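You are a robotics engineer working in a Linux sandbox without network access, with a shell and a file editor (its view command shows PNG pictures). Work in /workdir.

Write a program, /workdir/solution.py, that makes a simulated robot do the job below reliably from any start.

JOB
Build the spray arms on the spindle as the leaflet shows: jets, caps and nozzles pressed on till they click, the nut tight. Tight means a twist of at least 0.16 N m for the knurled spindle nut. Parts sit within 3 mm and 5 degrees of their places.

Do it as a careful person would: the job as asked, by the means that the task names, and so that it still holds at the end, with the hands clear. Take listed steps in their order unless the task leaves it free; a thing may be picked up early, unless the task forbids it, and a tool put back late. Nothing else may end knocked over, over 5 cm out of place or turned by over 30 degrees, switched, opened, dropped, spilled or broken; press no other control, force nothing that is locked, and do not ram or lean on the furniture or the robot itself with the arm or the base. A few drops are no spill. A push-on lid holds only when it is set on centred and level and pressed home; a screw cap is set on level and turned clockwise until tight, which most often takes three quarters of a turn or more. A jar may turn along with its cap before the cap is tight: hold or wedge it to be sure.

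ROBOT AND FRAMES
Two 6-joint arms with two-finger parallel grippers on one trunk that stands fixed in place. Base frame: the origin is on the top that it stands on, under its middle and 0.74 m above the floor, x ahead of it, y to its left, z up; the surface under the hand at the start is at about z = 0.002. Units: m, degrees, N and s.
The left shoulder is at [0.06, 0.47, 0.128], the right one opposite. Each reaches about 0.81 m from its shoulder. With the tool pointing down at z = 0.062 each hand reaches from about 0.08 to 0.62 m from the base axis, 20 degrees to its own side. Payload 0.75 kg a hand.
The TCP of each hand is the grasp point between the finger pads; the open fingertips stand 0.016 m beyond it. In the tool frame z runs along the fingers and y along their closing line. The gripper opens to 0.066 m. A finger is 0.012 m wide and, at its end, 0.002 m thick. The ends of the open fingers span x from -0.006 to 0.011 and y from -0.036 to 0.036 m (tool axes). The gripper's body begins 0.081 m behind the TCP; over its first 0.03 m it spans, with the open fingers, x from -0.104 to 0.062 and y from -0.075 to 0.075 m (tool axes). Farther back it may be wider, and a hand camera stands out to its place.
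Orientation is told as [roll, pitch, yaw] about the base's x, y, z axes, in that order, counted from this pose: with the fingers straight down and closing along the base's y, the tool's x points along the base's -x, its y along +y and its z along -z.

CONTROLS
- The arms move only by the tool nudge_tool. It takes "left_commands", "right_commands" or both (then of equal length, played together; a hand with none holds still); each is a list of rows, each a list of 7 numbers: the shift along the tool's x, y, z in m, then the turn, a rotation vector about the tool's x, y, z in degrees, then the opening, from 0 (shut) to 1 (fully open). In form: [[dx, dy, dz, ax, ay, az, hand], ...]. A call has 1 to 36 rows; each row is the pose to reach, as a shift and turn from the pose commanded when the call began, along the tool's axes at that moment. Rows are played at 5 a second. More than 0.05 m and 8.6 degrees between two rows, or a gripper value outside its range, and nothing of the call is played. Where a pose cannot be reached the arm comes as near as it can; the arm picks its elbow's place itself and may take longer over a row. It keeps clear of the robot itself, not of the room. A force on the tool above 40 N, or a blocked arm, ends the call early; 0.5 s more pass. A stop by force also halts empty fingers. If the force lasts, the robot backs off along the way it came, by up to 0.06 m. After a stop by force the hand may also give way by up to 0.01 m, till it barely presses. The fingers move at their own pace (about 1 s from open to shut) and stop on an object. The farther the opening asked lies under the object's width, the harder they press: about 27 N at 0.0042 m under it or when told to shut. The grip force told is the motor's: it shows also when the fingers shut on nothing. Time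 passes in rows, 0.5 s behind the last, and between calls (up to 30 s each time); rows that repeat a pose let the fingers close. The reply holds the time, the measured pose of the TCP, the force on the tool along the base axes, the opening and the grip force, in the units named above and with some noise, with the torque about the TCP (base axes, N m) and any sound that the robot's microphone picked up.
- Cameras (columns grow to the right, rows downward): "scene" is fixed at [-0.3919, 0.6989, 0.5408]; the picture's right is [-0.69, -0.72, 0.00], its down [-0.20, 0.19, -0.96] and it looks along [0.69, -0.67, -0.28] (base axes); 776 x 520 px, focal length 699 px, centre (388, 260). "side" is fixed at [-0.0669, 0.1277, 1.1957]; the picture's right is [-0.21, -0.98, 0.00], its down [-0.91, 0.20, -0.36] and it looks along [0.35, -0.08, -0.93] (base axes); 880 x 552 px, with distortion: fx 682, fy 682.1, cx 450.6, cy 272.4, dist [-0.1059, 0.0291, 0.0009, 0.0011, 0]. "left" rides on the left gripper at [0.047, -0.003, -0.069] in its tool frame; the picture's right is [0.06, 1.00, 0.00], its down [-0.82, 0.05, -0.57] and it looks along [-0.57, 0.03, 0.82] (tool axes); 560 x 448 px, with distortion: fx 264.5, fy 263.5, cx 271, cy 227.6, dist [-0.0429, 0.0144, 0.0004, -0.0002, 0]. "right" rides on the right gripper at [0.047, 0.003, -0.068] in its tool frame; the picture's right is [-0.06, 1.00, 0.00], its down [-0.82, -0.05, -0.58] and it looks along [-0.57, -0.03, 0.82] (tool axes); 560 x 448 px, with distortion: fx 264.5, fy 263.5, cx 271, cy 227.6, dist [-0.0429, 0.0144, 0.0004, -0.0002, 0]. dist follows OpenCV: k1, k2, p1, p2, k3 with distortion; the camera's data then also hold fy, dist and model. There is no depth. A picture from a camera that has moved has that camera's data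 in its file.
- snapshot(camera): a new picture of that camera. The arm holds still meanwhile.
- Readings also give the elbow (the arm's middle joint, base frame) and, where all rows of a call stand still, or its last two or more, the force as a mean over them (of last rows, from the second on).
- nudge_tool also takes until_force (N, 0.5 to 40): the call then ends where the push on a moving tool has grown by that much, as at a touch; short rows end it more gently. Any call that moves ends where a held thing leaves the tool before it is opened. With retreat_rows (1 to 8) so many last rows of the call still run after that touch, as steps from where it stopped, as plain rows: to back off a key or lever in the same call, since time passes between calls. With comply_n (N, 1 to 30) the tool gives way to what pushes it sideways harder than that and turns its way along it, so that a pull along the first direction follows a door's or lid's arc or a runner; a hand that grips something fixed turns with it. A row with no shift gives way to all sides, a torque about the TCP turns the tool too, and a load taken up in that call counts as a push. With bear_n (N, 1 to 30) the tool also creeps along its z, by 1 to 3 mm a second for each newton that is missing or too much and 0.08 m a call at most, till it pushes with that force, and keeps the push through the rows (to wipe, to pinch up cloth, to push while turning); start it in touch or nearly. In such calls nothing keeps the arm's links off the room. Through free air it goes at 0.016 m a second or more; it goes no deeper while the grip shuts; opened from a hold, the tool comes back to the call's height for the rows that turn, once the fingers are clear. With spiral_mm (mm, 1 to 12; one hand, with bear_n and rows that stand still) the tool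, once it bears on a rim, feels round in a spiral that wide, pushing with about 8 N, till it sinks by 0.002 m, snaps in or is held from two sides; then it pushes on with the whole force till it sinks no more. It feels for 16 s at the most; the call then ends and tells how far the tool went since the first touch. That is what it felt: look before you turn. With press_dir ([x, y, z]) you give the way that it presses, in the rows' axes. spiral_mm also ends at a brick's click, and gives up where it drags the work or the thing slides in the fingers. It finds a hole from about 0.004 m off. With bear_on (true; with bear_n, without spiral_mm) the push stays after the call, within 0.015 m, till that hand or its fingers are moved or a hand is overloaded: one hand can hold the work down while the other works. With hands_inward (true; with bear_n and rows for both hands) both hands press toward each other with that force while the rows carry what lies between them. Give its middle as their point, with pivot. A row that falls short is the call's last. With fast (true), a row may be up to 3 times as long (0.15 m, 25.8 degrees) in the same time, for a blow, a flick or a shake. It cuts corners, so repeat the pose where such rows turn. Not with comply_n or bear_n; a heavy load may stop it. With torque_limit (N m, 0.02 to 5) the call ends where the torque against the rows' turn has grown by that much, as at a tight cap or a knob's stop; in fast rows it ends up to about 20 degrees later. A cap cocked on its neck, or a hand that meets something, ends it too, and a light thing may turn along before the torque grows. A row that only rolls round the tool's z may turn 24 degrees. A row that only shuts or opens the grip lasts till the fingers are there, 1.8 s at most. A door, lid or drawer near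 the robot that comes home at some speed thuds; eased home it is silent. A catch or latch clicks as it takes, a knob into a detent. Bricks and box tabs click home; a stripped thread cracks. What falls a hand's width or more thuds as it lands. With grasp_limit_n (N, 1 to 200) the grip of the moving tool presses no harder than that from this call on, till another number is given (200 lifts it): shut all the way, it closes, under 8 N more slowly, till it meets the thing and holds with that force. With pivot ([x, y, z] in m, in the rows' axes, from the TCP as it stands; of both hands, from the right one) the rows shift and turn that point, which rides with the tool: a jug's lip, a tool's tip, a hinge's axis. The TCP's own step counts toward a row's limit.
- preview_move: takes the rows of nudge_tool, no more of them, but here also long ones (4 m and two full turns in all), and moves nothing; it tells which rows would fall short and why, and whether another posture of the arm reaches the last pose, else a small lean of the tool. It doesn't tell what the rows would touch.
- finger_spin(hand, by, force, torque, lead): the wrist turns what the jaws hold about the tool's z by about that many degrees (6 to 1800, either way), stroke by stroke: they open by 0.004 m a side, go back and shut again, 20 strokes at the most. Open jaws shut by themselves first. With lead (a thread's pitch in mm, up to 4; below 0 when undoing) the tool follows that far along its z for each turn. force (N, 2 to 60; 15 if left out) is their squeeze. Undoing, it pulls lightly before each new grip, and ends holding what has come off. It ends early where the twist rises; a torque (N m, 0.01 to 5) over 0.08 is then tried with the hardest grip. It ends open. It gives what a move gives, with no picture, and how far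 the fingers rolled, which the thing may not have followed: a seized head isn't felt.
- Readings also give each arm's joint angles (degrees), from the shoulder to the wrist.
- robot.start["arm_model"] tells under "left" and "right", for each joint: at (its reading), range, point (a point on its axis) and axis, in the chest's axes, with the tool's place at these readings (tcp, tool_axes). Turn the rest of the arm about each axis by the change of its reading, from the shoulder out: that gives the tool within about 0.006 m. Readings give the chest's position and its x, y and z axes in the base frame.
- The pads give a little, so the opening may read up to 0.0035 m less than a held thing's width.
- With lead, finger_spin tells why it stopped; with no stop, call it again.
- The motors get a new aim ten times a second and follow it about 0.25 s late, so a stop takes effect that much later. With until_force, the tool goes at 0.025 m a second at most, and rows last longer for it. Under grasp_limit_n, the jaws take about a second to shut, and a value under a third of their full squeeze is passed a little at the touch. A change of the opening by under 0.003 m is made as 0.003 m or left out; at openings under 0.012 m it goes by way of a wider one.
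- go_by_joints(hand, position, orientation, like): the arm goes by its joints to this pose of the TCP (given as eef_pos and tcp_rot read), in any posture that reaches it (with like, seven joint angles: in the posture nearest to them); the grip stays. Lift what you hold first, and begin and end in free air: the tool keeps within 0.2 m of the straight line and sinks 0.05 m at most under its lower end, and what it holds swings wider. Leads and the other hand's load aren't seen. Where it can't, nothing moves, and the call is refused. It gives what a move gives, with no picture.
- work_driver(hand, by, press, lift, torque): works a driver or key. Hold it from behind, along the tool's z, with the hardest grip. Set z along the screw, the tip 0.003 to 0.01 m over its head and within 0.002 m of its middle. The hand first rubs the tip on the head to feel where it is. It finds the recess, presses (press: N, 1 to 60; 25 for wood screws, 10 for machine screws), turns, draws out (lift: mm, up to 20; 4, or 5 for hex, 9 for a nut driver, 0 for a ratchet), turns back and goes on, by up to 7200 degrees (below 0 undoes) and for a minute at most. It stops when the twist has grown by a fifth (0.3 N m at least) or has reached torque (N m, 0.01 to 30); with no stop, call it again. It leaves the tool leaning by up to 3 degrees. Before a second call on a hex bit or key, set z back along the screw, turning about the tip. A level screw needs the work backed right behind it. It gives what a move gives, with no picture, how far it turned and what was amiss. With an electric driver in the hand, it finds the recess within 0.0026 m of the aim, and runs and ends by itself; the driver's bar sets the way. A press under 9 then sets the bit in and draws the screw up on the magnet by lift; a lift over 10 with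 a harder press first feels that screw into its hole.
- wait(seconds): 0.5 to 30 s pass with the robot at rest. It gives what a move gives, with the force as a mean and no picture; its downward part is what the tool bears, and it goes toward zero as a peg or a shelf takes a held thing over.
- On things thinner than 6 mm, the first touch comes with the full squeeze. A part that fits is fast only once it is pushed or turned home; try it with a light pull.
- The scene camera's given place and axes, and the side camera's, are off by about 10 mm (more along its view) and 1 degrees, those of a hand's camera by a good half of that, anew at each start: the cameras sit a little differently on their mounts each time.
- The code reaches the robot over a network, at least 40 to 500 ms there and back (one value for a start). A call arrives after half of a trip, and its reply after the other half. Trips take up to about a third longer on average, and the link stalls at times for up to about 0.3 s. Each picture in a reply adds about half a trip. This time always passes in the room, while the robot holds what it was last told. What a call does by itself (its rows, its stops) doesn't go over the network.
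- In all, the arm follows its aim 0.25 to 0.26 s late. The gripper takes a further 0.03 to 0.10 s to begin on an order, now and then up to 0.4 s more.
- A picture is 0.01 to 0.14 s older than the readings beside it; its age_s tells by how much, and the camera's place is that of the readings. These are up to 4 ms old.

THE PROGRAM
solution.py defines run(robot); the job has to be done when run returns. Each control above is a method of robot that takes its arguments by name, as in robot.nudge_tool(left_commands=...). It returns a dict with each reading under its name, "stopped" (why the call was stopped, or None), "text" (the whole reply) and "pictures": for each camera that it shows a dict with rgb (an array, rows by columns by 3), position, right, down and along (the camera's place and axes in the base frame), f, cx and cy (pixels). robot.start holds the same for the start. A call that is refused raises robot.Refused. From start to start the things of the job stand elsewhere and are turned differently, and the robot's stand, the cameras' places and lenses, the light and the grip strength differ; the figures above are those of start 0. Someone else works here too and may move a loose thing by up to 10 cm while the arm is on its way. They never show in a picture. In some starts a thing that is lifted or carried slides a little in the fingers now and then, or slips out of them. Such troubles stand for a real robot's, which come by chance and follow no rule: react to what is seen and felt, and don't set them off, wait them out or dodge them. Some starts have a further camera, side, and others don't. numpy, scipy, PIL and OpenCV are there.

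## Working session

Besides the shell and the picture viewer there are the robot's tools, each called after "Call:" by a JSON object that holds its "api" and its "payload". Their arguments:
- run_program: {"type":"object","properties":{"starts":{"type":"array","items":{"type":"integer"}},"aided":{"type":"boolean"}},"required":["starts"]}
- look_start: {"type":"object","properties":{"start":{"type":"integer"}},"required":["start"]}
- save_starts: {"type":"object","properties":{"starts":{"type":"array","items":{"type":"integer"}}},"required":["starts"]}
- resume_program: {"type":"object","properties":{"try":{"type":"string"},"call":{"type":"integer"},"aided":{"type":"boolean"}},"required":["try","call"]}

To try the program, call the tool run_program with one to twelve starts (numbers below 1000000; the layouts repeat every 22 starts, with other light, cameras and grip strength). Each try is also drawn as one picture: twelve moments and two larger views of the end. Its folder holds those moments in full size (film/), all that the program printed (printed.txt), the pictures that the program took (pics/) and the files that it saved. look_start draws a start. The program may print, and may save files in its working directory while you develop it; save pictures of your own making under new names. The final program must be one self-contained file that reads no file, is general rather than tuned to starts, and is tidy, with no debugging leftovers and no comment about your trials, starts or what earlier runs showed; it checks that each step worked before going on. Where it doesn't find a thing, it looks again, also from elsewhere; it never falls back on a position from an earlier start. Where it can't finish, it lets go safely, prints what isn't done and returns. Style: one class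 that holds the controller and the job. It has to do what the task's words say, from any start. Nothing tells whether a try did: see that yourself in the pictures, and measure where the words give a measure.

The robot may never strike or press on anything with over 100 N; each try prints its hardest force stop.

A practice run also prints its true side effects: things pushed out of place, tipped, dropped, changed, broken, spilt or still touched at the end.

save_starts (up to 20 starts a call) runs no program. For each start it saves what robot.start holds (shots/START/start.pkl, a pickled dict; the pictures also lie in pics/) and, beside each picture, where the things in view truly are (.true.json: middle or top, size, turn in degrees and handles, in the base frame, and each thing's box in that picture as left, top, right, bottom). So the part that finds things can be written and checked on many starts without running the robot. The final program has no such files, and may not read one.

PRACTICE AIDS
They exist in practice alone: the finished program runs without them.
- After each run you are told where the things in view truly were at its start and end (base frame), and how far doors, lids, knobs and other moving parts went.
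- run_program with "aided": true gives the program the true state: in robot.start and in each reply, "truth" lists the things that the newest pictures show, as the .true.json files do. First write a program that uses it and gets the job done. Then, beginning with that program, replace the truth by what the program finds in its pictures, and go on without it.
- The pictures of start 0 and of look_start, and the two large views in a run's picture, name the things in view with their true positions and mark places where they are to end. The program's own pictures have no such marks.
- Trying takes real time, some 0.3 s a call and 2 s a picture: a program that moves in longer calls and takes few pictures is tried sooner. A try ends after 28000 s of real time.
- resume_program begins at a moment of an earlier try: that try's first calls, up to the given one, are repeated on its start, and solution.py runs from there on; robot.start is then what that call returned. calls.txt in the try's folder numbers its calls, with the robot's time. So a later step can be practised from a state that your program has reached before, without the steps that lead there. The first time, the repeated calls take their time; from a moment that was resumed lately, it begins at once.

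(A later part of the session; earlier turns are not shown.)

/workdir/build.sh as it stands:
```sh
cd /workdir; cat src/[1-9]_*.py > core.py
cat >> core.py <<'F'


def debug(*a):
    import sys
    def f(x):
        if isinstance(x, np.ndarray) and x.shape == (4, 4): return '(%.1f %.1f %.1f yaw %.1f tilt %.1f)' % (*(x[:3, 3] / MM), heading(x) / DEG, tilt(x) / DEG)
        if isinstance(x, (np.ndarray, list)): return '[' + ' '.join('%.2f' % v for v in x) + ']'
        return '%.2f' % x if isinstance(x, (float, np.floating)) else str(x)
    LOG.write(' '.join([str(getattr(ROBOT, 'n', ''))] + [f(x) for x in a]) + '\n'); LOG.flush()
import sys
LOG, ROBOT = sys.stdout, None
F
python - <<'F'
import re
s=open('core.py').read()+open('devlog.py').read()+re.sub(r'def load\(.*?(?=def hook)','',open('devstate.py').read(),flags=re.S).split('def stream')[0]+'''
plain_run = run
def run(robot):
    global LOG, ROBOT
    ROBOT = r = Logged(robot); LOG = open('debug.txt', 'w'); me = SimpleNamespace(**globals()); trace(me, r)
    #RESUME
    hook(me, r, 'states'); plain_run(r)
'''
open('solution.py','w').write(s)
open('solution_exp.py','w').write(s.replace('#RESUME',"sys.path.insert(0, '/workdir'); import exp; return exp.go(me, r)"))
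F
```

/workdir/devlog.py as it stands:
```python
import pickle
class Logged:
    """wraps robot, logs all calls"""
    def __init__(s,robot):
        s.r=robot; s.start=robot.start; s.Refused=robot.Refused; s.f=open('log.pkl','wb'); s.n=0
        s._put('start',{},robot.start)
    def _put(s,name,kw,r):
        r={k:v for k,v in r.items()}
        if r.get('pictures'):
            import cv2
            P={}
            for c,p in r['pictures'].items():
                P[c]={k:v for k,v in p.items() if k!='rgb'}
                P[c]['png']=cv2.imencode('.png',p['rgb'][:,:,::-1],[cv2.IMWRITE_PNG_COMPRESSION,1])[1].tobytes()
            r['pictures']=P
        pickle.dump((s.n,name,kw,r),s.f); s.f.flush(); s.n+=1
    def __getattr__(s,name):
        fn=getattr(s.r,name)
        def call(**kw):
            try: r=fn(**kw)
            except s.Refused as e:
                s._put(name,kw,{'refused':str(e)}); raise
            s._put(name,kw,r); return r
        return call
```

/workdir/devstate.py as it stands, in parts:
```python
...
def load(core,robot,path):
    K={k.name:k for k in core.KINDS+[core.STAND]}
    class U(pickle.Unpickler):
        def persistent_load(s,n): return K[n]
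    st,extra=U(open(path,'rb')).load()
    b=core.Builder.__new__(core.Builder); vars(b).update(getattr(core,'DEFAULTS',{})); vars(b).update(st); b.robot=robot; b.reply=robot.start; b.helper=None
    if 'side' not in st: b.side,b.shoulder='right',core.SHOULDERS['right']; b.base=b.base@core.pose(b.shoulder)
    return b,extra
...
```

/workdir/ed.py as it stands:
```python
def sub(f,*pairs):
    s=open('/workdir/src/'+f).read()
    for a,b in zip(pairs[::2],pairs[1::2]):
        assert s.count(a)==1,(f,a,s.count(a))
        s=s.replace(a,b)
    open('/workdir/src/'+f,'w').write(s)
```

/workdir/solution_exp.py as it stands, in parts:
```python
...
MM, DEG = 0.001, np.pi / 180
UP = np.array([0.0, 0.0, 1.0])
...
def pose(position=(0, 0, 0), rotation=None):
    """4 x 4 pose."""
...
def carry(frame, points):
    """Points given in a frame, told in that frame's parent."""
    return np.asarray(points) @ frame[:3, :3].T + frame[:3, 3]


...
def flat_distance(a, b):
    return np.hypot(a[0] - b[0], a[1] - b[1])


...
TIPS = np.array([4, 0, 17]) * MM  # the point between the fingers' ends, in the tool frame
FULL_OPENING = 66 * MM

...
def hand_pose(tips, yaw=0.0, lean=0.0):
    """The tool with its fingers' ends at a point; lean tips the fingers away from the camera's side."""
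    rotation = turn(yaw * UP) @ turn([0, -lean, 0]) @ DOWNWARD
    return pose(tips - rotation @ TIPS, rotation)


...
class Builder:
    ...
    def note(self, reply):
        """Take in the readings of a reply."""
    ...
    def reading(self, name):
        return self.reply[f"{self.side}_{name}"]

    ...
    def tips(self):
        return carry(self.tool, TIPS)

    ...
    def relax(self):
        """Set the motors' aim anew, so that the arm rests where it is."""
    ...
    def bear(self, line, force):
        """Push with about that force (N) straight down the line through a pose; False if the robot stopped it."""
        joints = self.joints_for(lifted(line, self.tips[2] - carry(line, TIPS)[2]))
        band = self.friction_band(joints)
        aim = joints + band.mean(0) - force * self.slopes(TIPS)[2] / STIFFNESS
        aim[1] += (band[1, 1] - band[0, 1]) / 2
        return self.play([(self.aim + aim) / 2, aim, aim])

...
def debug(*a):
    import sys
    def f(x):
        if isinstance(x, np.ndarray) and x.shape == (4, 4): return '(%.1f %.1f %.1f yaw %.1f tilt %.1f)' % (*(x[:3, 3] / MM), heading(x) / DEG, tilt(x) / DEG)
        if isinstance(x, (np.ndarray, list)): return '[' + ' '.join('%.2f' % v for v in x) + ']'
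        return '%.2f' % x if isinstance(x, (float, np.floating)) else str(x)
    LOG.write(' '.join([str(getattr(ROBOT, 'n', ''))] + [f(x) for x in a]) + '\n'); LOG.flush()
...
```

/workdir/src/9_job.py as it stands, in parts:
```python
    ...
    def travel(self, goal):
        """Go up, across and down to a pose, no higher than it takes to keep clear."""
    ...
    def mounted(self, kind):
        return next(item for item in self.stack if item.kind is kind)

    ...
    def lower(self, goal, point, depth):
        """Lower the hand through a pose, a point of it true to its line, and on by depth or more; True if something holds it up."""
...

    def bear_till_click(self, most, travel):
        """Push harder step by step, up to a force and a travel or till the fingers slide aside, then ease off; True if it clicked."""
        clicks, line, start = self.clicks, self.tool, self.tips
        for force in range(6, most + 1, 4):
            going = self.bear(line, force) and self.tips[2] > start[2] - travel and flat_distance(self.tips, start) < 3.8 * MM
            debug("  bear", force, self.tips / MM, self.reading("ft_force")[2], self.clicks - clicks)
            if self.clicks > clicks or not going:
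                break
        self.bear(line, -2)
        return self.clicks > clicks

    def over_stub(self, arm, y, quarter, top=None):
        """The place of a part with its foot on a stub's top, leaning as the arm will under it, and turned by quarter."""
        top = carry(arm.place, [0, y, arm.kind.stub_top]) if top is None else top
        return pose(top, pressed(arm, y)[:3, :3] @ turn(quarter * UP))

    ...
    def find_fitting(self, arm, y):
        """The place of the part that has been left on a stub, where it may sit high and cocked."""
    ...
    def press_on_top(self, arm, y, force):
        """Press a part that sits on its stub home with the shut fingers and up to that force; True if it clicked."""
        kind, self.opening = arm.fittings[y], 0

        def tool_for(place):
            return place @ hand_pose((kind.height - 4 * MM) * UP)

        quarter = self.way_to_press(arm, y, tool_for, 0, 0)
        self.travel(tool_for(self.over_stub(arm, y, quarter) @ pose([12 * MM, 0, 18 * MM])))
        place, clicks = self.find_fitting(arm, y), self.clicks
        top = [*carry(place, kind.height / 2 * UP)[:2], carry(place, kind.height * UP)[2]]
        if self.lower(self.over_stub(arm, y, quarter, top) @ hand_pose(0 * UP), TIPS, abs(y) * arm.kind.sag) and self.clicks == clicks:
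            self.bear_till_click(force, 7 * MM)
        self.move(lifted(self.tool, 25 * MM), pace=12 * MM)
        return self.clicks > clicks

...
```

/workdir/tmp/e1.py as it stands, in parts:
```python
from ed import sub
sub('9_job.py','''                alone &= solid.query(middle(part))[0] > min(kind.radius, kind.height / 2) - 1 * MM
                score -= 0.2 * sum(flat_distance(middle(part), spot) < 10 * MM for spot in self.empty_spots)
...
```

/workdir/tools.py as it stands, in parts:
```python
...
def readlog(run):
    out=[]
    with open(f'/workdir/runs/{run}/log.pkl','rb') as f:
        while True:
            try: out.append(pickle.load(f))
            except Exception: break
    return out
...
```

```bash
cd /workdir; cat tmp/tp.py; python tmp/tp.py 036 037 | grep -i noz; cat devsol.py; cat exp.py | head -60; cat devstate.py; ls runs/037_start88/states
```

```text
import glob,re,sys,numpy as np,devstate
for d in sorted(sum((glob.glob(f'runs/{p}_*') for p in sys.argv[1:]),[])):
    T={t['n']+1:t for t in devstate.stream(d+'/trace.pkl')}
    lines=open(d+'/debug.txt').read().splitlines()
    for i,l in enumerate(lines):
        if ' top ' in l:
            out=[];p0=None
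            for m in lines[i+1:]:
                w=m.split()
                if w[1]=='sink': p0=T[int(w[0])]['tips']*1000 if int(w[0]) in T else p0
                elif w[1]=='bear':
                    p=np.array(re.search(r'\[(.*)\]',m).group(1).split(),float)-p0; out.append(f"{w[2]}:{p[0]:.1f},{p[1]:.1f},{p[2]:.1f}"+('*' if w[-1]!='0' else ''))
                elif w[1] not in('settle','miss','STOP'): break
            w=l.split(); print(d[-2:],w[3][:4],w[4],w[5],w[6],w[10],' '.join(out[-4:]))
76 nozz -100.00 0.00 0.80 17.94] 14:1.6,0.7,-2.0 18:2.2,0.1,-2.6 22:2.3,-0.0,-3.0 26:2.4,0.2,-3.1
76 nozz -100.00 0.00 0.35 18.31] 10:0.0,0.8,-0.4 14:-0.0,1.0,-0.7 18:0.3,0.8,-1.3 22:-1.9,1.1,-3.5*
76 nozz -55.00 0.00 0.89 19.05] 6:0.5,0.2,-0.1 10:0.6,0.2,-0.3 14:0.7,0.1,-0.4 18:-0.3,0.2,-4.2*
76 nozz 55.00 0.00 0.85 20.23] 10:-0.0,0.0,-0.3 14:-0.0,0.1,-0.4 18:0.3,0.1,-0.8 22:-1.9,0.1,-3.6*
78 nozz 100.00 0.00 0.81 19.13] 10:0.3,0.7,-0.2 14:0.8,0.9,-0.7 18:1.2,0.5,-1.8 22:0.5,-0.0,-3.4*
78 nozz -55.00 0.00 0.86 19.58] 14:2.4,-0.5,-1.2 18:2.7,-0.5,-1.5 22:3.3,-0.3,-1.9 26:3.5,-0.4,-2.2
78 nozz -55.00 0.00 0.42 15.18] 14:-3.2,2.4,-2.8 18:-5.8,3.8,-5.5 22:-5.9,4.1,-5.7 26:-6.4,4.1,-6.5*
78 nozz 55.00 0.00 0.93 20.21] 14:-0.4,0.2,-0.3 18:-2.3,-0.1,-2.1 22:-2.4,-0.1,-2.7 26:-2.1,-0.2,-3.7*
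79 nozz -100.00 0.00 0.79 15.26] 6:0.7,-0.5,-0.3 10:0.6,-0.7,-1.2 14:0.1,-0.2,-3.6*
79 nozz 55.00 0.00 0.91 20.26] 14:-0.0,-0.5,-0.8 18:-0.2,-0.5,-0.9 22:-2.1,-0.2,-3.5 26:-0.6,-0.4,-4.6*
81 nozz -100.00 0.00 0.87 17.07] 6:0.2,0.1,-0.1 10:0.3,-0.1,-1.1 14:0.4,0.2,-3.9*
81 nozz 100.00 0.00 0.92 20.19] 10:0.3,0.5,-0.3 14:0.3,0.0,-0.5 18:-0.0,-0.0,-1.8 22:-0.8,-1.2,-4.0*
81 nozz 55.00 0.00 0.89 19.55] 14:-0.2,-0.0,-0.4 18:-0.3,-0.0,-0.9 22:-2.1,0.3,-3.2 26:-1.4,0.2,-4.4*
82 nozz -100.00 0.00 0.94 16.77] 
84 nozz -100.00 0.00 0.93 17.73] 6:0.1,0.1,-0.1 10:0.2,0.0,-0.2 14:0.5,0.1,-0.6 18:1.2,0.2,-2.4*
84 nozz 100.00 0.00 0.98 18.43] 
84 nozz 55.00 0.00 0.92 19.07] 6:0.0,0.1,0.0 10:0.1,0.2,-0.1 14:0.2,0.2,-0.3 18:-0.1,-0.0,-1.6*
86 nozz 55.00 0.00 0.88 18.28] 10:0.1,0.1,-0.2 14:0.1,0.0,-0.2 18:-0.1,-0.0,-1.0 22:-1.3,-0.4,-2.9*
88 nozz -100.00 0 0.87 17.71] 14:2.0,0.1,-2.0 18:2.4,0.1,-2.4 22:2.5,-0.0,-2.6 26:2.5,-0.1,-2.9
88 nozz -100.00 0 0.90 17.82] 14:0.5,1.1,-0.8 18:0.5,1.2,-1.0 22:0.5,1.1,-1.2 26:0.7,0.9,-1.5
88 nozz -100.00 0 0.91 17.17] 18:0.1,1.1,-0.8 22:0.0,1.1,-1.0 26:0.0,1.0,-1.2 30:0.1,1.1,-1.5
88 nozz -100.00 0 0.93 17.08] 18:0.6,1.0,-1.2 22:0.6,0.9,-1.3 26:0.9,0.8,-1.6 30:0.9,0.7,-1.8
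88 nozz -100.00 0 0.93 16.78] 18:0.0,1.5,-0.8 22:0.2,1.4,-1.1 26:0.2,1.4,-1.2 30:0.7,0.6,-1.0*
88 nozz -55.00 0 0.87 18.31] 6:0.5,0.1,-0.1 10:0.8,-0.0,-0.8 14:1.3,0.0,-1.9 18:1.5,0.1,-2.3*
88 nozz 55.00 0 0.97 20.66] 6:0.1,0.2,0.0 10:-0.1,0.8,-0.5 14:-0.1,0.8,-0.6 18:-0.1,1.1,-3.3*
89 nozz 100.00 0 0.87 18.40] 6:0.1,0.1,-0.1 10:0.2,0.1,-0.2 14:0.2,-0.0,-0.4 18:-0.6,-0.4,-3.2*
89 nozz 55.00 0 0.84 19.69] 10:-0.0,0.4,0.0 14:-0.0,0.3,-0.1 18:-0.4,0.3,-0.5 22:-2.1,-0.1,-3.4*
92 nozz -100.00 0 0.89 17.53] 14:1.6,0.2,-1.4 18:1.8,0.3,-1.8 22:1.7,0.2,-1.8 26:1.7,0.2,-2.1
92 nozz -100.00 0 0.97 17.07] 14:0.5,0.6,-0.8 18:1.1,0.8,-1.2 22:1.1,0.7,-1.4 26:1.1,0.7,-1.7
92 nozz -100.00 0 0.91 16.79] 18:1.5,0.9,-0.9 22:1.5,1.0,-1.3 26:1.5,0.8,-1.6 30:2.7,0.8,-0.4
92 nozz -100.00 0 0.90 16.93] 14:0.3,0.8,-0.5 18:0.6,0.8,-0.6 22:0.6,0.9,-0.9 26:0.2,1.0,-1.9*
92 nozz -55.00 0 0.85 19.50] 10:0.6,0.5,-0.3 14:0.9,0.5,-0.8 18:1.9,0.5,-1.0 22:1.4,0.6,-4.2*
93 nozz 100.00 0 0.94 20.01] 10:-0.0,0.4,-0.6 14:-0.0,0.3,-0.8 18:-1.0,-0.3,-2.3 22:-1.8,-0.9,-4.2*
93 nozz -55.00 0 0.93 17.53] 6:0.2,0.1,-0.0 10:0.4,-0.3,-0.3 14:1.2,-0.5,-1.4 18:0.2,0.0,-3.7*
95 nozz -100.00 0 0.91 18.62] 14:0.9,0.2,-1.5 18:1.3,0.2,-1.9 22:1.5,-0.3,-2.1 26:2.2,-0.2,-2.8
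95 nozz -100.00 0 0.96 17.66] 14:-0.4,0.3,-0.5 18:-0.4,0.4,-0.8 22:0.0,0.4,-1.4 26:-0.0,0.4,-1.6
95 nozz -100.00 0 0.96 17.21] 18:-0.1,1.0,-1.1 22:-0.1,1.0,-1.3 26:-0.1,1.0,-1.5 30:0.3,1.1,-0.7
95 nozz -100.00 0 0.94 16.26] 6:-0.1,0.3,-0.2 10:-0.1,0.4,-0.3 14:-0.4,0.3,-0.6 18:-0.4,0.3,-2.3*
95 nozz 100.00 0 0.87 19.84] 10:-0.0,0.1,-0.3 14:-0.0,0.1,-0.4 18:-0.4,0.4,-0.9 22:-0.8,-0.1,-4.2*
95 nozz -55.00 0 0.97 17.41] 14:1.7,-1.0,-2.2 18:2.1,-0.9,-2.6 22:2.1,-0.9,-2.7 26:2.0,-1.1,-2.8
95 nozz -55.00 0 0.95 17.01] 14:0.1,0.0,-0.3 18:0.2,0.2,-0.6 22:0.1,0.2,-0.8 26:-1.7,0.5,-2.8*
95 nozz 55.00 0 0.88 17.94] 6:0.1,0.1,-0.1 10:0.1,-0.0,-0.2 14:0.3,0.2,-2.5*
97 nozz -100.00 0 0.94 16.78] 6:0.1,-0.0,0.0 10:0.9,-1.1,-0.7*
97 nozz 100.00 0 0.89 18.02] 10:-0.0,-0.1,-0.2 14:-0.1,-0.2,-0.4 18:0.0,-0.1,-0.6 22:-0.3,-0.3,-3.5*
97 nozz 55.00 0 0.82 18.71] 10:0.5,0.3,-0.1 14:0.2,0.2,-0.9 18:-0.0,-0.0,-1.5 22:-0.5,-0.2,-3.6*
99 nozz -100.00 0 0.89 16.55] 6:0.2,-0.3,-0.3 10:0.1,-0.6,-0.8 14:0.4,-0.4,-2.7*
99 nozz 100.00 0 0.86 18.61] 10:0.1,0.2,-0.1 14:0.1,-0.1,-0.3 18:0.0,-0.1,-0.4 22:-1.2,-0.2,-4.6*
99 nozz 55.00 0 0.82 20.22] 10:0.1,0.1,-0.1 14:-0.0,0.1,-0.1 18:-0.0,0.1,-0.4 22:-0.9,0.2,-4.4*
import sys; sys.path.insert(0,'/workdir')
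import importlib, core, devstate, json, pickle
from devlog import Logged
def run(robot):
    importlib.reload(core); importlib.reload(devstate)
    r=Logged(robot); core.ROBOT=r; core.LOG=open('debug.txt','w'); devstate.trace(core,r)
    if robot.start['clock']>0:
        import exp; importlib.reload(exp); return exp.go(core,r)
    devstate.hook(core,r,'states'); core.run(r)
import numpy as np, sys, devstate
def go(c,r):
    """whole job with deliberate drops"""
    rng=np.random.default_rng(int(abs(r.start['right_eef_pos'][0])*1e4+abs(r.start['right_eef_pos'][1])*1e7))
    play=c.Builder.play; seen={}; count=[0]
    def p(b,aims):
        names=[]; f=sys._getframe(1)
        while f: names.append(f.f_code.co_name); f=f.f_back
        if b.held and not b.opening and 'travel' in names and len(aims)>5 and 'set_down' not in names and not getattr(b.held,'tried',0):
            b.held.tried=1; k=b.held.kind; first=k.name not in seen; seen[k.name]=1
            if count[0]<4 and rng.random()<((0.6 if first else 0) if k.stubs else 0.25 if first else 0.05):
                count[0]+=1; n=int(rng.integers(2,max(3,min(len(aims)//2,7))))
                play(b,aims[:n]); c.debug('DROP',k.name,b.tool@b.held.place)
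                b.opening=b.width+.008; play(b,[b.aim]); b.opening=0; return play(b,[b.aim])
        return play(b,aims)
    c.Builder.play=p
    devstate.hook(c,r,'states'); c.plain_run(r)
import pickle,io
def dump(core,b,path,**extra):
    names={id(k):k.name for k in core.KINDS+[core.STAND]}
    class P(pickle.Pickler):
        def persistent_id(s,o): return names.get(id(o))
    st={k:v for k,v in vars(b).items() if k not in('robot','reply','helper')}
    with open(path,'wb') as f: P(f).dump((st,extra))
def load(core,robot,path):
    K={k.name:k for k in core.KINDS+[core.STAND]}
    class U(pickle.Unpickler):
        def persistent_load(s,n): return K[n]
    st,extra=U(open(path,'rb')).load()
    b=core.Builder.__new__(core.Builder); vars(b).update(getattr(core,'DEFAULTS',{})); vars(b).update(st); b.robot=robot; b.reply=robot.start; b.helper=None
    if 'side' not in st: b.side,b.shoulder='right',core.SHOULDERS['right']; b.base=b.base@core.pose(b.shoulder)
    return b,extra
def hook(core,r,folder):
    """dump the state at each step's start"""
    import os; os.makedirs(folder,exist_ok=True)
    att=core.Builder.attempt; count=[0]
    def attempt(b,step,*a,**k):
        dump(core,b,f'{folder}/{count[0]:02d}_{r.n-1}.pkl',step=count[0]); count[0]+=1
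        return att(b,step,*a,**k)
    core.Builder.attempt=attempt; return count
def trace(core,r):
    """record every play and look"""
    import sys
    f=open('trace.pkl','wb'); g=open('looks.pkl','wb'); play,look=core.Builder.play,core.Builder.look
    def p(b,*a,**k):
        try: return play(b,*a,**k)
        finally: pickle.dump(dict(n=r.n-1,fn=sys._getframe(1).f_code.co_name,aim=b.aim,joints=b.joints,band=b.friction_band(b.joints),tips=b.tips,force=b.reading('ft_force')),f); f.flush()
    def T(p): return None if p is None else (p.kind.name,p.place.copy(),dict((y,k.name) for y,k in p.fittings.items()))
    def l(b,*a,**k):
        v=look(b,*a,**k); fr=sys._getframe(1); loc=fr.f_locals
        pickle.dump(dict(n=r.n,side=b.side,fn=fr.f_code.co_name,joints=v.joints,width=v.width,camera=v.camera,mount=b.mount,tool=b.tool,lens=v.lens,dist=v.dist,held=T(b.held),part=T(loc['part']) if 'part' in loc else None,y=loc.get('y'),stack=[T(p) for p in b.stack],stand=b.stand and b.stand.place,cal=(b.base,b.offsets,b.flex)),g); g.flush()
        return v
    core.Builder.play,core.Builder.look=p,l
def stream(path):
    out=[]
    with open(path,'rb') as f:
        while True:
            try: x=pickle.load(f)
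            except Exception: return out
            out+=x if isinstance(x,list) else [x]
00_1.pkl
01_79.pkl
02_123.pkl
03_152.pkl
04_188.pkl
05_225.pkl
06_261.pkl
07_298.pkl
08_356.pkl
09_389.pkl
10_422.pkl
11_460.pkl
12_496.pkl
13_496.pkl
14_529.pkl
15_559.pkl
16_591.pkl
17_735.pkl
18_768.pkl
19_822.pkl
20_881.pkl
21_881.pkl
22_914.pkl
23_1023.pkl
24_1026.pkl
25_1029.pkl
```

```bash
cd /workdir
for r in 037_start88 037_start92 037_start95 036_start76 036_start78; do echo $r; grep -E " top rinse| press rinse" runs/$r/debug.txt | cut -c1-120; ls runs/$r/states | tr '\n' ' '; echo; done; sed -n 626,634p runs/037_start88/calls.txt; cp exp.py old/exp_drops.py; cat devlog.py
```

```text
037_start88
607 press rinse nozzle -100.00 0.00
633 top rinse nozzle -100.00 0 0.87 0.95 [0.76 -100.13 17.71] (443.5 -230.4 129.7 yaw 90.8 tilt 2.8)
652 top rinse nozzle -100.00 0 0.90 0.97 [0.87 -99.61 17.82] (443.0 -230.8 129.8 yaw 90.6 tilt 10.5)
672 top rinse nozzle -100.00 0 0.91 0.96 [0.65 -99.72 17.17] (443.0 -230.1 129.2 yaw 91.2 tilt 11.3)
697 top rinse nozzle -100.00 0 0.93 0.96 [0.92 -99.61 17.08] (442.9 -229.3 129.1 yaw 91.4 tilt 10.6)
718 top rinse nozzle -100.00 0 0.93 0.96 [0.77 -99.60 16.78] (442.9 -229.0 128.8 yaw 91.7 tilt 10.7)
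752 press rinse nozzle 100.00 0.00
784 press rinse nozzle -55.00 0.00
809 top rinse nozzle -55.00 0 0.87 0.95 [0.55 -54.54 18.31] (397.9 -230.8 130.3 yaw 91.4 tilt 2.1)
839 press rinse nozzle 55.00 0.00
868 top rinse nozzle 55.00 0 0.97 0.89 [0.46 54.61 20.66] (288.8 -230.9 132.7 yaw 88.7 tilt 8.9)
00_1.pkl 01_79.pkl 02_123.pkl 03_152.pkl 04_188.pkl 05_225.pkl 06_261.pkl 07_298.pkl 08_356.pkl 09_389.pkl 10_422.pkl 11_460.pkl 12_496.pkl 13_496.pkl 14_529.pkl 15_559.pkl 16_591.pkl 17_735.pkl 18_768.pkl 19_822.pkl 20_881.pkl 21_881.pkl 22_914.pkl 23_1023.pkl 24_1026.pkl 25_1029.pkl 
037_start92
670 press rinse nozzle -100.00 0.00
694 top rinse nozzle -100.00 0 0.89 0.71 [-0.01 -99.79 17.53] (441.0 -227.7 129.5 yaw 91.5 tilt 9.0)
718 top rinse nozzle -100.00 0 0.97 0.81 [0.36 -99.39 17.07] (440.5 -225.5 129.1 yaw 92.4 tilt 12.9)
738 top rinse nozzle -100.00 0 0.91 0.83 [0.39 -99.20 16.79] (440.3 -225.3 128.8 yaw 92.5 tilt 12.6)
759 top rinse nozzle -100.00 0 0.90 0.75 [0.11 -99.16 16.93] (440.3 -225.2 128.9 yaw 92.8 tilt 7.6)
801 press rinse nozzle 100.00 0.00
854 press rinse nozzle 100.00 0.00
888 press rinse nozzle -55.00 0.00
912 top rinse nozzle -55.00 0 0.85 0.76 [0.11 -54.53 19.50] (395.7 -233.0 131.5 yaw 87.0 tilt 2.0)
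942 press rinse nozzle 55.00 0.00
00_1.pkl 01_79.pkl 02_191.pkl 03_220.pkl 04_250.pkl 05_287.pkl 06_326.pkl 07_360.pkl 08_397.pkl 09_434.pkl 10_468.pkl 11_528.pkl 12_561.pkl 13_561.pkl 14_591.pkl 15_621.pkl 16_653.pkl 17_779.pkl 18_872.pkl 19_925.pkl 20_959.pkl 21_959.pkl 22_987.pkl 23_1080.pkl 24_1083.pkl 25_1096.pkl 
037_start95
733 press rinse nozzle -100.00 0.00
757 top rinse nozzle -100.00 0 0.91 0.80 [0.45 -100.08 18.62] (442.0 -228.1 130.6 yaw 91.4 tilt 2.8)
778 top rinse nozzle -100.00 0 0.96 0.87 [0.37 -99.80 17.66] (441.7 -227.9 129.7 yaw 91.5 tilt 12.5)
798 top rinse nozzle -100.00 0 0.96 0.85 [0.32 -99.70 17.21] (441.6 -227.9 129.2 yaw 91.5 tilt 12.1)
822 top rinse nozzle -100.00 0 0.94 0.85 [0.04 -99.95 16.26] (441.8 -226.9 128.3 yaw 92.3 tilt 4.4)
853 press rinse nozzle 100.00 0.00
879 top rinse nozzle 100.00 0 0.87 0.84 [0.02 99.76 19.84] (242.2 -234.1 131.8 yaw 91.8 tilt 0.7)
909 press rinse nozzle -55.00 0.00
934 top rinse nozzle -55.00 0 0.97 0.84 [0.23 -54.80 17.41] (396.7 -228.5 129.4 yaw 92.4 tilt 8.1)
955 top rinse nozzle -55.00 0 0.95 0.90 [0.18 -54.63 17.01] (396.5 -228.6 129.0 yaw 92.2 tilt 10.4)
986 press rinse nozzle 55.00 0.00
1009 top rinse nozzle 55.00 0 0.88 0.77 [0.24 55.18 17.94] (286.8 -232.9 129.9 yaw 92.2 tilt 1.1)
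00_1.pkl 01_79.pkl 02_148.pkl 03_179.pkl 04_239.pkl 05_296.pkl 06_334.pkl 07_372.pkl 08_441.pkl 09_498.pkl 10_536.pkl 11_569.pkl 12_604.pkl 13_604.pkl 14_656.pkl 15_688.pkl 16_717.pkl 17_833.pkl 18_893.pkl 19_970.pkl 20_1019.pkl 21_1019.pkl 22_1047.pkl 23_1142.pkl 24_1157.pkl 25_1160.pkl 
036_start76
739 press rinse nozzle -100.00 0.00
763 top rinse nozzle -100.00 0.00 0.80 0.84 [-0.81 -99.82 17.94] (438.3 -228.4 129.9 yaw 91.3 tilt 1.6)
783 top rinse nozzle -100.00 0.00 0.35 0.90 [0.36 -100.09 18.31] (438.6 -229.9 130.3 yaw 89.8 tilt 1.4)
812 press rinse nozzle 100.00 0.00
854 press rinse nozzle 100.00 0.00
888 press rinse nozzle -55.00 0.00
912 top rinse nozzle -55.00 0.00 0.89 0.86 [0.12 -54.81 19.05] (393.3 -230.9 131.0 yaw 88.9 tilt 1.8)
945 press rinse nozzle 55.00 0.00
969 top rinse nozzle 55.00 0.00 0.85 0.81 [0.02 54.83 20.23] (283.8 -227.4 132.2 yaw 87.4 tilt 1.0)
00_1.pkl 01_79.pkl 02_147.pkl 03_178.pkl 04_216.pkl 05_282.pkl 06_367.pkl 07_402.pkl 08_441.pkl 09_474.pkl 10_519.pkl 11_562.pkl 12_620.pkl 13_653.pkl 14_687.pkl 15_721.pkl 16_796.pkl 17_872.pkl 18_928.pkl 19_983.pkl 20_1012.pkl 21_1139.pkl 22_1142.pkl 23_1155.pkl 
036_start78
742 press rinse nozzle -100.00 0.00
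782 press rinse nozzle 100.00 0.00
807 top rinse nozzle 100.00 0.00 0.81 0.92 [-0.73 99.84 19.13] (245.3 -232.9 131.1 yaw 89.9 tilt 0.8)
838 press rinse nozzle -55.00 0.00
862 top rinse nozzle -55.00 0.00 0.86 0.95 [0.04 -54.37 19.58] (399.5 -230.8 131.6 yaw 91.4 tilt 4.0)
881 top rinse nozzle -55.00 0.00 0.42 0.94 [0.33 -54.22 15.18] (399.3 -229.9 127.2 yaw 92.1 tilt 0.9)
912 press rinse nozzle 55.00 0.00
956 press rinse nozzle 55.00 0.00
980 top rinse nozzle 55.00 0.00 0.93 0.87 [-0.15 55.42 20.21] (289.8 -233.0 132.2 yaw 90.6 tilt 1.0)
00_1.pkl 01_79.pkl 02_133.pkl 03_194.pkl 04_230.pkl 05_264.pkl 06_331.pkl 07_392.pkl 08_429.pkl 09_463.pkl 10_504.pkl 11_537.pkl 12_611.pkl 13_664.pkl 14_693.pkl 15_722.pkl 16_765.pkl 17_822.pkl 18_896.pkl 19_996.pkl 20_1046.pkl 21_1139.pkl 22_1153.pkl 23_1156.pkl 
626 875.2 s wait
627 875.4 s snapshot
628 877.8 s nudge_tool
629 879.3 s nudge_tool
630 880.4 s nudge_tool
631 881.6 s wait
632 881.8 s snapshot
633 883.7 s nudge_tool
634 884.6 s nudge_tool
import pickle
class Logged:
    """wraps robot, logs all calls"""
    def __init__(s,robot):
        s.r=robot; s.start=robot.start; s.Refused=robot.Refused; s.f=open('log.pkl','wb'); s.n=0
        s._put('start',{},robot.start)
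    def _put(s,name,kw,r):
        r={k:v for k,v in r.items()}
        if r.get('pictures'):
            import cv2
            P={}
            for c,p in r['pictures'].items():
                P[c]={k:v for k,v in p.items() if k!='rgb'}
                P[c]['png']=cv2.imencode('.png',p['rgb'][:,:,::-1],[cv2.IMWRITE_PNG_COMPRESSION,1])[1].tobytes()
            r['pictures']=P
        pickle.dump((s.n,name,kw,r),s.f); s.f.flush(); s.n+=1
    def __getattr__(s,name):
        fn=getattr(s.r,name)
        def call(**kw):
            try: r=fn(**kw)
            except s.Refused as e:
                s._put(name,kw,{'refused':str(e)}); raise
            s._put(name,kw,r); return r
        return call
```

```bash
cd /workdir; python - <<'F'
from ed import sub
sub('9_job.py','''    def bear_till_click(self, most, travel):
        """Push harder step by step, up to a force and a travel or till the fingers slide aside, then ease off; True if it clicked."""
        clicks, line, start = self.clicks, self.tool, self.tips
        for force in range(6, most + 1, 4):
            going = self.bear(line, force) and self.tips[2] > start[2] - travel and flat_distance(self.tips, start) < 3.8 * MM
            debug("  bear", force, self.tips / MM, self.reading("ft_force")[2], self.clicks - clicks)
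            if self.clicks > clicks or not going:
                break
        self.bear(line, -2)
        return self.clicks > clicks
''','''    def bear_till_click(self, most, travel, cocked=None):
        """Push harder step by step, up to a force and a travel or till the fingers slide aside, then ease off; True if it clicked.

        A part that is pressed on its top, which lies that much (cocked) beside the stub's axis, is steered upright.
        """
        clicks, line, start = self.clicks, self.tool, self.tips
        for force in range(6, most + 1, 4):
            steer = 0 * UP if cocked is None else -cocked - GAIN * force / 18 * (cocked + self.tips - start)
            going = self.bear(pose(steer * [1, 1, 0]) @ line, force)
            debug("  bear", force, self.tips / MM, self.reading("ft_force")[2], (self.tips - start) / MM, steer[:2] / MM, self.clicks - clicks)
            if self.clicks > clicks or not going or self.tips[2] < start[2] - travel or flat_distance(self.tips, start) > 5 * MM:
                break
        self.bear(line if cocked is None else self.tool, -2)
        return self.clicks > clicks
''',
'''        if self.lower(self.over_stub(arm, y, quarter, top) @ hand_pose(0 * UP), TIPS, abs(y) * arm.kind.sag) and self.clicks == clicks:
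            self.bear_till_click(force, 7 * MM)
''','''        if self.lower(self.over_stub(arm, y, quarter, top) @ hand_pose(0 * UP), TIPS, abs(y) * arm.kind.sag) and self.clicks == clicks:
            self.bear_till_click(force, 7 * MM, carry(place, kind.height * UP) - carry(arm.place, [0, y, 0]))
''')
F
cat > exp.py <<'F'
import numpy as np, sys, devstate, json, glob
def go(c,r):
    cfg=json.load(open('/workdir/tmp/cfg.json'))
    c.GAIN=cfg['gain']
    t=r.start['clock']
    best=None
    for run,state,y in cfg['cases']:
        for l in open(f'/workdir/runs/{run}/calls.txt'):
            w=l.split()
            if abs(float(w[1])-t)<0.12 and abs(int(w[0])-int(state.split('_')[1]))<160 and int(w[0])<int(state.split('_')[1]):
                from tools import readlog
                e=readlog(run)[int(w[0])][3]
                if 'right_eef_pos' in e and np.abs(np.array(e['right_eef_pos'])-r.start['right_eef_pos']).max()<0.003: best=(run,state,y)
    print(best,t)
    run,state,y=best
    b,_=devstate.load(c,r,f'/workdir/runs/{run}/states/{state}.pkl')
    b.note(r.start); b.opening=b.width; b.relax()
    arm=b.mounted(c.RINSE_ARM); y=[k for k in arm.fittings if abs(k-y)<1e-4][0]
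    c.LOG=sys.stdout
    dbg=c.debug
    import builtins
    for n in range(cfg['tries']):
        if b.press_on_top(arm,y,26): print('CLICK on try',n+1); break
    else:
        b.travel(b.over_stub(arm,y,0)@c.pose([.012,0,.018])@c.hand_pose(.013*c.UP)); b.find_fitting(arm,y); print('NO CLICK')
F
cat > tmp/cfg.json <<'F'
{"gain":1.5,"tries":3,"cases":[["037_start88","17_735",-0.1],["037_start92","17_779",-0.1],["037_start95","17_833",-0.1],["036_start78","18_896",-0.055],["036_start76","16_796",-0.1]]}
F
sed -i 's/^FULL_OPENING = 66 \* MM/FULL_OPENING = 66 * MM\nGAIN = 1.5/' src/2_arm.py; sh build.sh; cp solution_exp.py solution.py; python -c "import solution"
```

```text
(no output)
```

Call:
{"api": "resume_program", "payload": {"try": "037_start88", "call": 629}}

```text
start 88: the program ran to its end; ended at 902 s after 18 calls; force stops 0; side effects: none; picture: runs/038_start88/film.png
truly, at the start (base frame, m): bearing ring middle [0.211, -0.231, 0.007], turned -126.0 degrees; wash arm middle [0.475, -0.066, 0.015], turned -91.0 degrees; spacer sleeve middle [0.293, -0.477, 0.013], turned -52.0 degrees; bearing ring middle [0.238, -0.326, 0.008], turned 7.0 degrees; rinse arm middle [0.475, -0.368, 0.017], turned -92.0 degrees; thrust washer middle [0.236, -0.405, 0.007], turned 174.0 degrees; drive jet middle [0.211, -0.075, 0.009], turned 97.0 degrees; wash jet middle [0.394, -0.095, 0.011], turned 148.0 degrees; wash jet middle [0.303, -0.006, 0.011], turned -33.0 degrees; wash jet middle [0.419, -0.028, 0.011], turned 136.0 degrees; wash jet middle [0.421, -0.24, 0.011], turned 100.0 degrees; drive jet middle [0.357, 0.043, 0.011], turned 156.0 degrees; flushing cap middle [0.422, -0.303, 0.01], turned -104.0 degrees; flushing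 cap middle [0.281, -0.062, 0.01], turned -111.0 degrees; rinse nozzle middle [0.249, -0.512, 0.011], turned -17.0 degrees; rinse nozzle middle [0.163, -0.159, 0.009], turned 106.0 degrees
truly, at the end (base frame, m): bearing ring middle [0.342, -0.23, 0.048], turned -123.0 degrees; wash arm middle [0.342, -0.23, 0.067], turned -91.0 degrees; spacer sleeve middle [0.342, -0.23, 0.091], turned -51.0 degrees; bearing ring middle [0.342, -0.23, 0.108], turned 3.0 degrees; rinse arm middle [0.342, -0.23, 0.129], turned -179.0 degrees; thrust washer middle [0.236, -0.405, 0.007], turned 174.0 degrees; drive jet middle [0.343, -0.118, 0.081], turned 97.0 degrees; wash jet middle [0.343, -0.15, 0.081], turned -122.0 degrees; wash jet middle [0.341, -0.31, 0.081], turned 57.0 degrees; wash jet middle [0.343, -0.182, 0.081], turned 45.0 degrees; wash jet middle [0.341, -0.278, 0.081], turned 159.0 degrees; drive jet middle [0.34, -0.342, 0.081], turned 113.0 degrees; flushing cap middle [0.34, -0.376, 0.08], turned -106.0 degrees; flushing cap middle [0.344, -0.084, 0.08], turned -112.0 degrees; rinse nozzle middle [0.249, -0.512, 0.011], turned -17.0 degrees; rinse nozzle middle [0.163, -0.159, 0.009], turned 106.0 degrees
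('037_start88', '17_735', -0.1) 879.3
CLICK on try 1
```

```bash
cd /workdir; cat runs/038_start88/debug.txt; sed -i "s/c.GAIN=cfg\['gain'\]/G=c.Builder.play.__globals__ if 'GAIN' in c.Builder.play.__globals__ else c.Builder.bear.__globals__; G['GAIN']=cfg['gain']/; s/c.LOG=sys.stdout/G['LOG']=sys.stdout/" exp.py
```

```text
5   track 0.55 (343.5 -232.3 111.6 yaw 91.0 tilt 0.3)
5 top rinse nozzle -100.00 0 0.83 0.96 [0.46 -99.91 17.60] (443.2 -230.4 129.6 yaw 91.0 tilt 2.8)
6     settle [-0.17 -0.80 -0.66]
8   miss [-0.30 0.16]
9   sink [0.49 0.38 -3.34] False 1.50
10   sink [0.62 -0.36 -4.44] False 0.30
11   sink [0.69 -0.39 -4.53] False 4.80
12   sink [0.76 -0.29 -4.84] False 6.20
13   sink [1.09 -0.10 -5.33] True 10.80
14   bear 6 [445.31 -230.18 141.04] 16.60 [0.58 0.15 -0.41] [-1.01 -1.16] 0
15   bear 10 [444.85 -230.45 141.14] 19.70 [0.13 -0.12 -0.31] [-1.73 -1.54] 0
16   bear 14 [444.72 -230.99 140.85] 16.90 [0.00 -0.65 -0.60] [-1.62 -1.53] 0
17   bear 18 [444.96 -231.39 137.87] 21.40 [0.23 -1.05 -3.58] [-1.69 -0.95] 1
```

Call:
{"api": "resume_program", "payload": {"try": "037_start88", "call": 648}}

```text
start 88: the program ran to its end; ended at 933 s after 20 calls; force stops 0; side effects: none; picture: runs/039_start88/film.png
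truly, at the start (base frame, m): bearing ring middle [0.211, -0.231, 0.007], turned -126.0 degrees; wash arm middle [0.475, -0.066, 0.015], turned -91.0 degrees; spacer sleeve middle [0.293, -0.477, 0.013], turned -52.0 degrees; bearing ring middle [0.238, -0.326, 0.008], turned 7.0 degrees; rinse arm middle [0.475, -0.368, 0.017], turned -92.0 degrees; thrust washer middle [0.236, -0.405, 0.007], turned 174.0 degrees; drive jet middle [0.211, -0.075, 0.009], turned 97.0 degrees; wash jet middle [0.394, -0.095, 0.011], turned 148.0 degrees; wash jet middle [0.303, -0.006, 0.011], turned -33.0 degrees; wash jet middle [0.419, -0.028, 0.011], turned 136.0 degrees; wash jet middle [0.421, -0.24, 0.011], turned 100.0 degrees; drive jet middle [0.357, 0.043, 0.011], turned 156.0 degrees; flushing cap middle [0.422, -0.303, 0.01], turned -104.0 degrees; flushing cap middle [0.281, -0.062, 0.01], turned -111.0 degrees; rinse nozzle middle [0.249, -0.512, 0.011], turned -17.0 degrees; rinse nozzle middle [0.163, -0.159, 0.009], turned 106.0 degrees
truly, at the end (base frame, m): bearing ring middle [0.342, -0.23, 0.048], turned -123.0 degrees; wash arm middle [0.342, -0.23, 0.067], turned -91.0 degrees; spacer sleeve middle [0.342, -0.23, 0.091], turned -51.0 degrees; bearing ring middle [0.342, -0.23, 0.108], turned 3.0 degrees; rinse arm middle [0.342, -0.23, 0.129], turned -179.0 degrees; thrust washer middle [0.236, -0.405, 0.007], turned 174.0 degrees; drive jet middle [0.343, -0.118, 0.081], turned 97.0 degrees; wash jet middle [0.343, -0.15, 0.081], turned -122.0 degrees; wash jet middle [0.341, -0.31, 0.081], turned 57.0 degrees; wash jet middle [0.343, -0.182, 0.081], turned 45.0 degrees; wash jet middle [0.341, -0.278, 0.081], turned 159.0 degrees; drive jet middle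 [0.34, -0.342, 0.081], turned 113.0 degrees; flushing cap middle [0.34, -0.376, 0.08], turned -106.0 degrees; flushing cap middle [0.344, -0.084, 0.08], turned -112.0 degrees; rinse nozzle middle [0.249, -0.512, 0.011], turned -17.0 degrees; rinse nozzle middle [0.163, -0.159, 0.009], turned 106.0 degrees
('037_start88', '17_735', -0.1) 904.9
5   track 0.68 (343.6 -232.0 112.4 yaw 90.6 tilt 0.3)
5 top rinse nozzle -100.00 0 0.86 0.96 [0.87 -99.55 17.50] (442.9 -230.7 129.5 yaw 90.6 tilt 10.4)
6     settle [0.59 -1.72 -1.23]
11   miss [-0.05 0.21]
12   sink [0.81 0.58 -4.29] False -0.80
13   sink [0.78 0.55 -4.59] False 3.50
14   sink [1.12 0.52 -5.59] False 0.60
15   sink [1.12 0.52 -5.69] False 5.10
16   sink [1.32 0.61 -5.99] True 6.10
17   bear 6 [445.18 -230.33 139.92] 14.80 [-0.59 -0.25 -0.50] [-3.97 -1.30] 0
18   bear 10 [444.57 -230.73 139.72] 19.90 [-1.20 -0.65 -0.70] [-4.37 -1.38] 0
19   bear 14 [443.30 -231.14 138.62] 20.30 [-2.47 -1.06 -1.81] [-4.34 -1.12] 1
CLICK on try 1
```

Call:
{"api": "resume_program", "payload": {"try": "037_start92", "call": 714}}

```text
start 92: the program ran to its end; ended at 1005 s after 21 calls; force stops 0; side effects: none; picture: runs/040_start92/film.png
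truly, at the start (base frame, m): bearing ring middle [0.126, -0.287, 0.006], turned 23.0 degrees; wash arm middle [0.467, -0.063, 0.015], turned -91.0 degrees; spacer sleeve middle [0.257, -0.318, 0.013], turned -124.0 degrees; bearing ring middle [0.149, -0.231, 0.006], turned -170.0 degrees; rinse arm middle [0.471, -0.423, 0.017], turned -82.0 degrees; thrust washer middle [0.354, -0.505, 0.007], turned -124.0 degrees; drive jet middle [0.347, -0.02, 0.011], turned 126.0 degrees; wash jet middle [0.413, -0.245, 0.011], turned -58.0 degrees; wash jet middle [0.216, -0.13, 0.009], turned 117.0 degrees; wash jet middle [0.277, -0.392, 0.011], turned 73.0 degrees; wash jet middle [0.228, -0.018, 0.011], turned -116.0 degrees; drive jet middle [0.384, -0.335, 0.011], turned -146.0 degrees; flushing cap middle [0.183, 0.074, 0.008], turned 85.0 degrees; flushing cap middle [0.412, -0.008, 0.01], turned 11.0 degrees; rinse nozzle middle [0.298, -0.102, 0.011], turned 14.0 degrees; rinse nozzle middle [0.359, -0.405, 0.011], turned 60.0 degrees
truly, at the end (base frame, m): bearing ring middle [0.342, -0.23, 0.108], turned 27.0 degrees; wash arm middle [0.342, -0.23, 0.067], turned -92.0 degrees; spacer sleeve middle [0.342, -0.23, 0.091], turned -113.0 degrees; bearing ring middle [0.342, -0.23, 0.048], turned -161.0 degrees; rinse arm middle [0.342, -0.23, 0.129], turned 3.0 degrees; thrust washer middle [0.354, -0.505, 0.007], turned -124.0 degrees; drive jet middle [0.339, -0.342, 0.081], turned 122.0 degrees; wash jet middle [0.344, -0.15, 0.081], turned 40.0 degrees; wash jet middle [0.343, -0.182, 0.081], turned 22.0 degrees; wash jet middle [0.34, -0.31, 0.081], turned 161.0 degrees; wash jet middle [0.34, -0.278, 0.081], turned -27.0 degrees; drive jet middle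 [0.345, -0.118, 0.081], turned -147.0 degrees; flushing cap middle [0.338, -0.376, 0.08], turned 83.0 degrees; flushing cap middle [0.346, -0.084, 0.08], turned 10.0 degrees; rinse nozzle middle [0.279, -0.064, 0.011], turned 14.0 degrees; rinse nozzle middle [0.442, -0.225, 0.135], turned -159.0 degrees
('037_start92', '17_779', -0.1) 976.0
5   track 0.54 (341.4 -230.3 111.8 yaw 92.6 tilt 0.3)
5   track 0.54 (341.4 -230.3 111.8 yaw 92.6 tilt 0.3)
5 top rinse nozzle -100.00 0 0.94 0.79 [0.10 -99.22 17.12] (440.4 -225.7 129.1 yaw 92.4 tilt 13.0)
6     settle [0.81 -0.89 -1.05]
11   miss [-0.35 0.17]
12   sink [0.25 0.24 -2.91] False 3.80
13   sink [0.39 0.21 -3.69] False 2.60
14   sink [0.79 0.51 -3.80] False 6.80
15   sink [1.22 0.74 -3.71] False 11.10
16   sink [1.35 1.01 -3.99] True 9.30
17   bear 6 [443.72 -224.46 141.86] 17.40 [0.06 0.03 -0.02] [-4.59 -0.73] 0
18   bear 10 [442.28 -225.13 141.35] 20.10 [-1.38 -0.63 -0.53] [-5.66 -0.92] 0
19   bear 14 [442.17 -225.22 140.95] 24.20 [-1.49 -0.73 -0.93] [-5.02 -0.31] 0
20   bear 18 [440.89 -225.31 138.79] 22.40 [-2.77 -0.82 -3.09] [-5.42 -0.12] 1
CLICK on try 1
```

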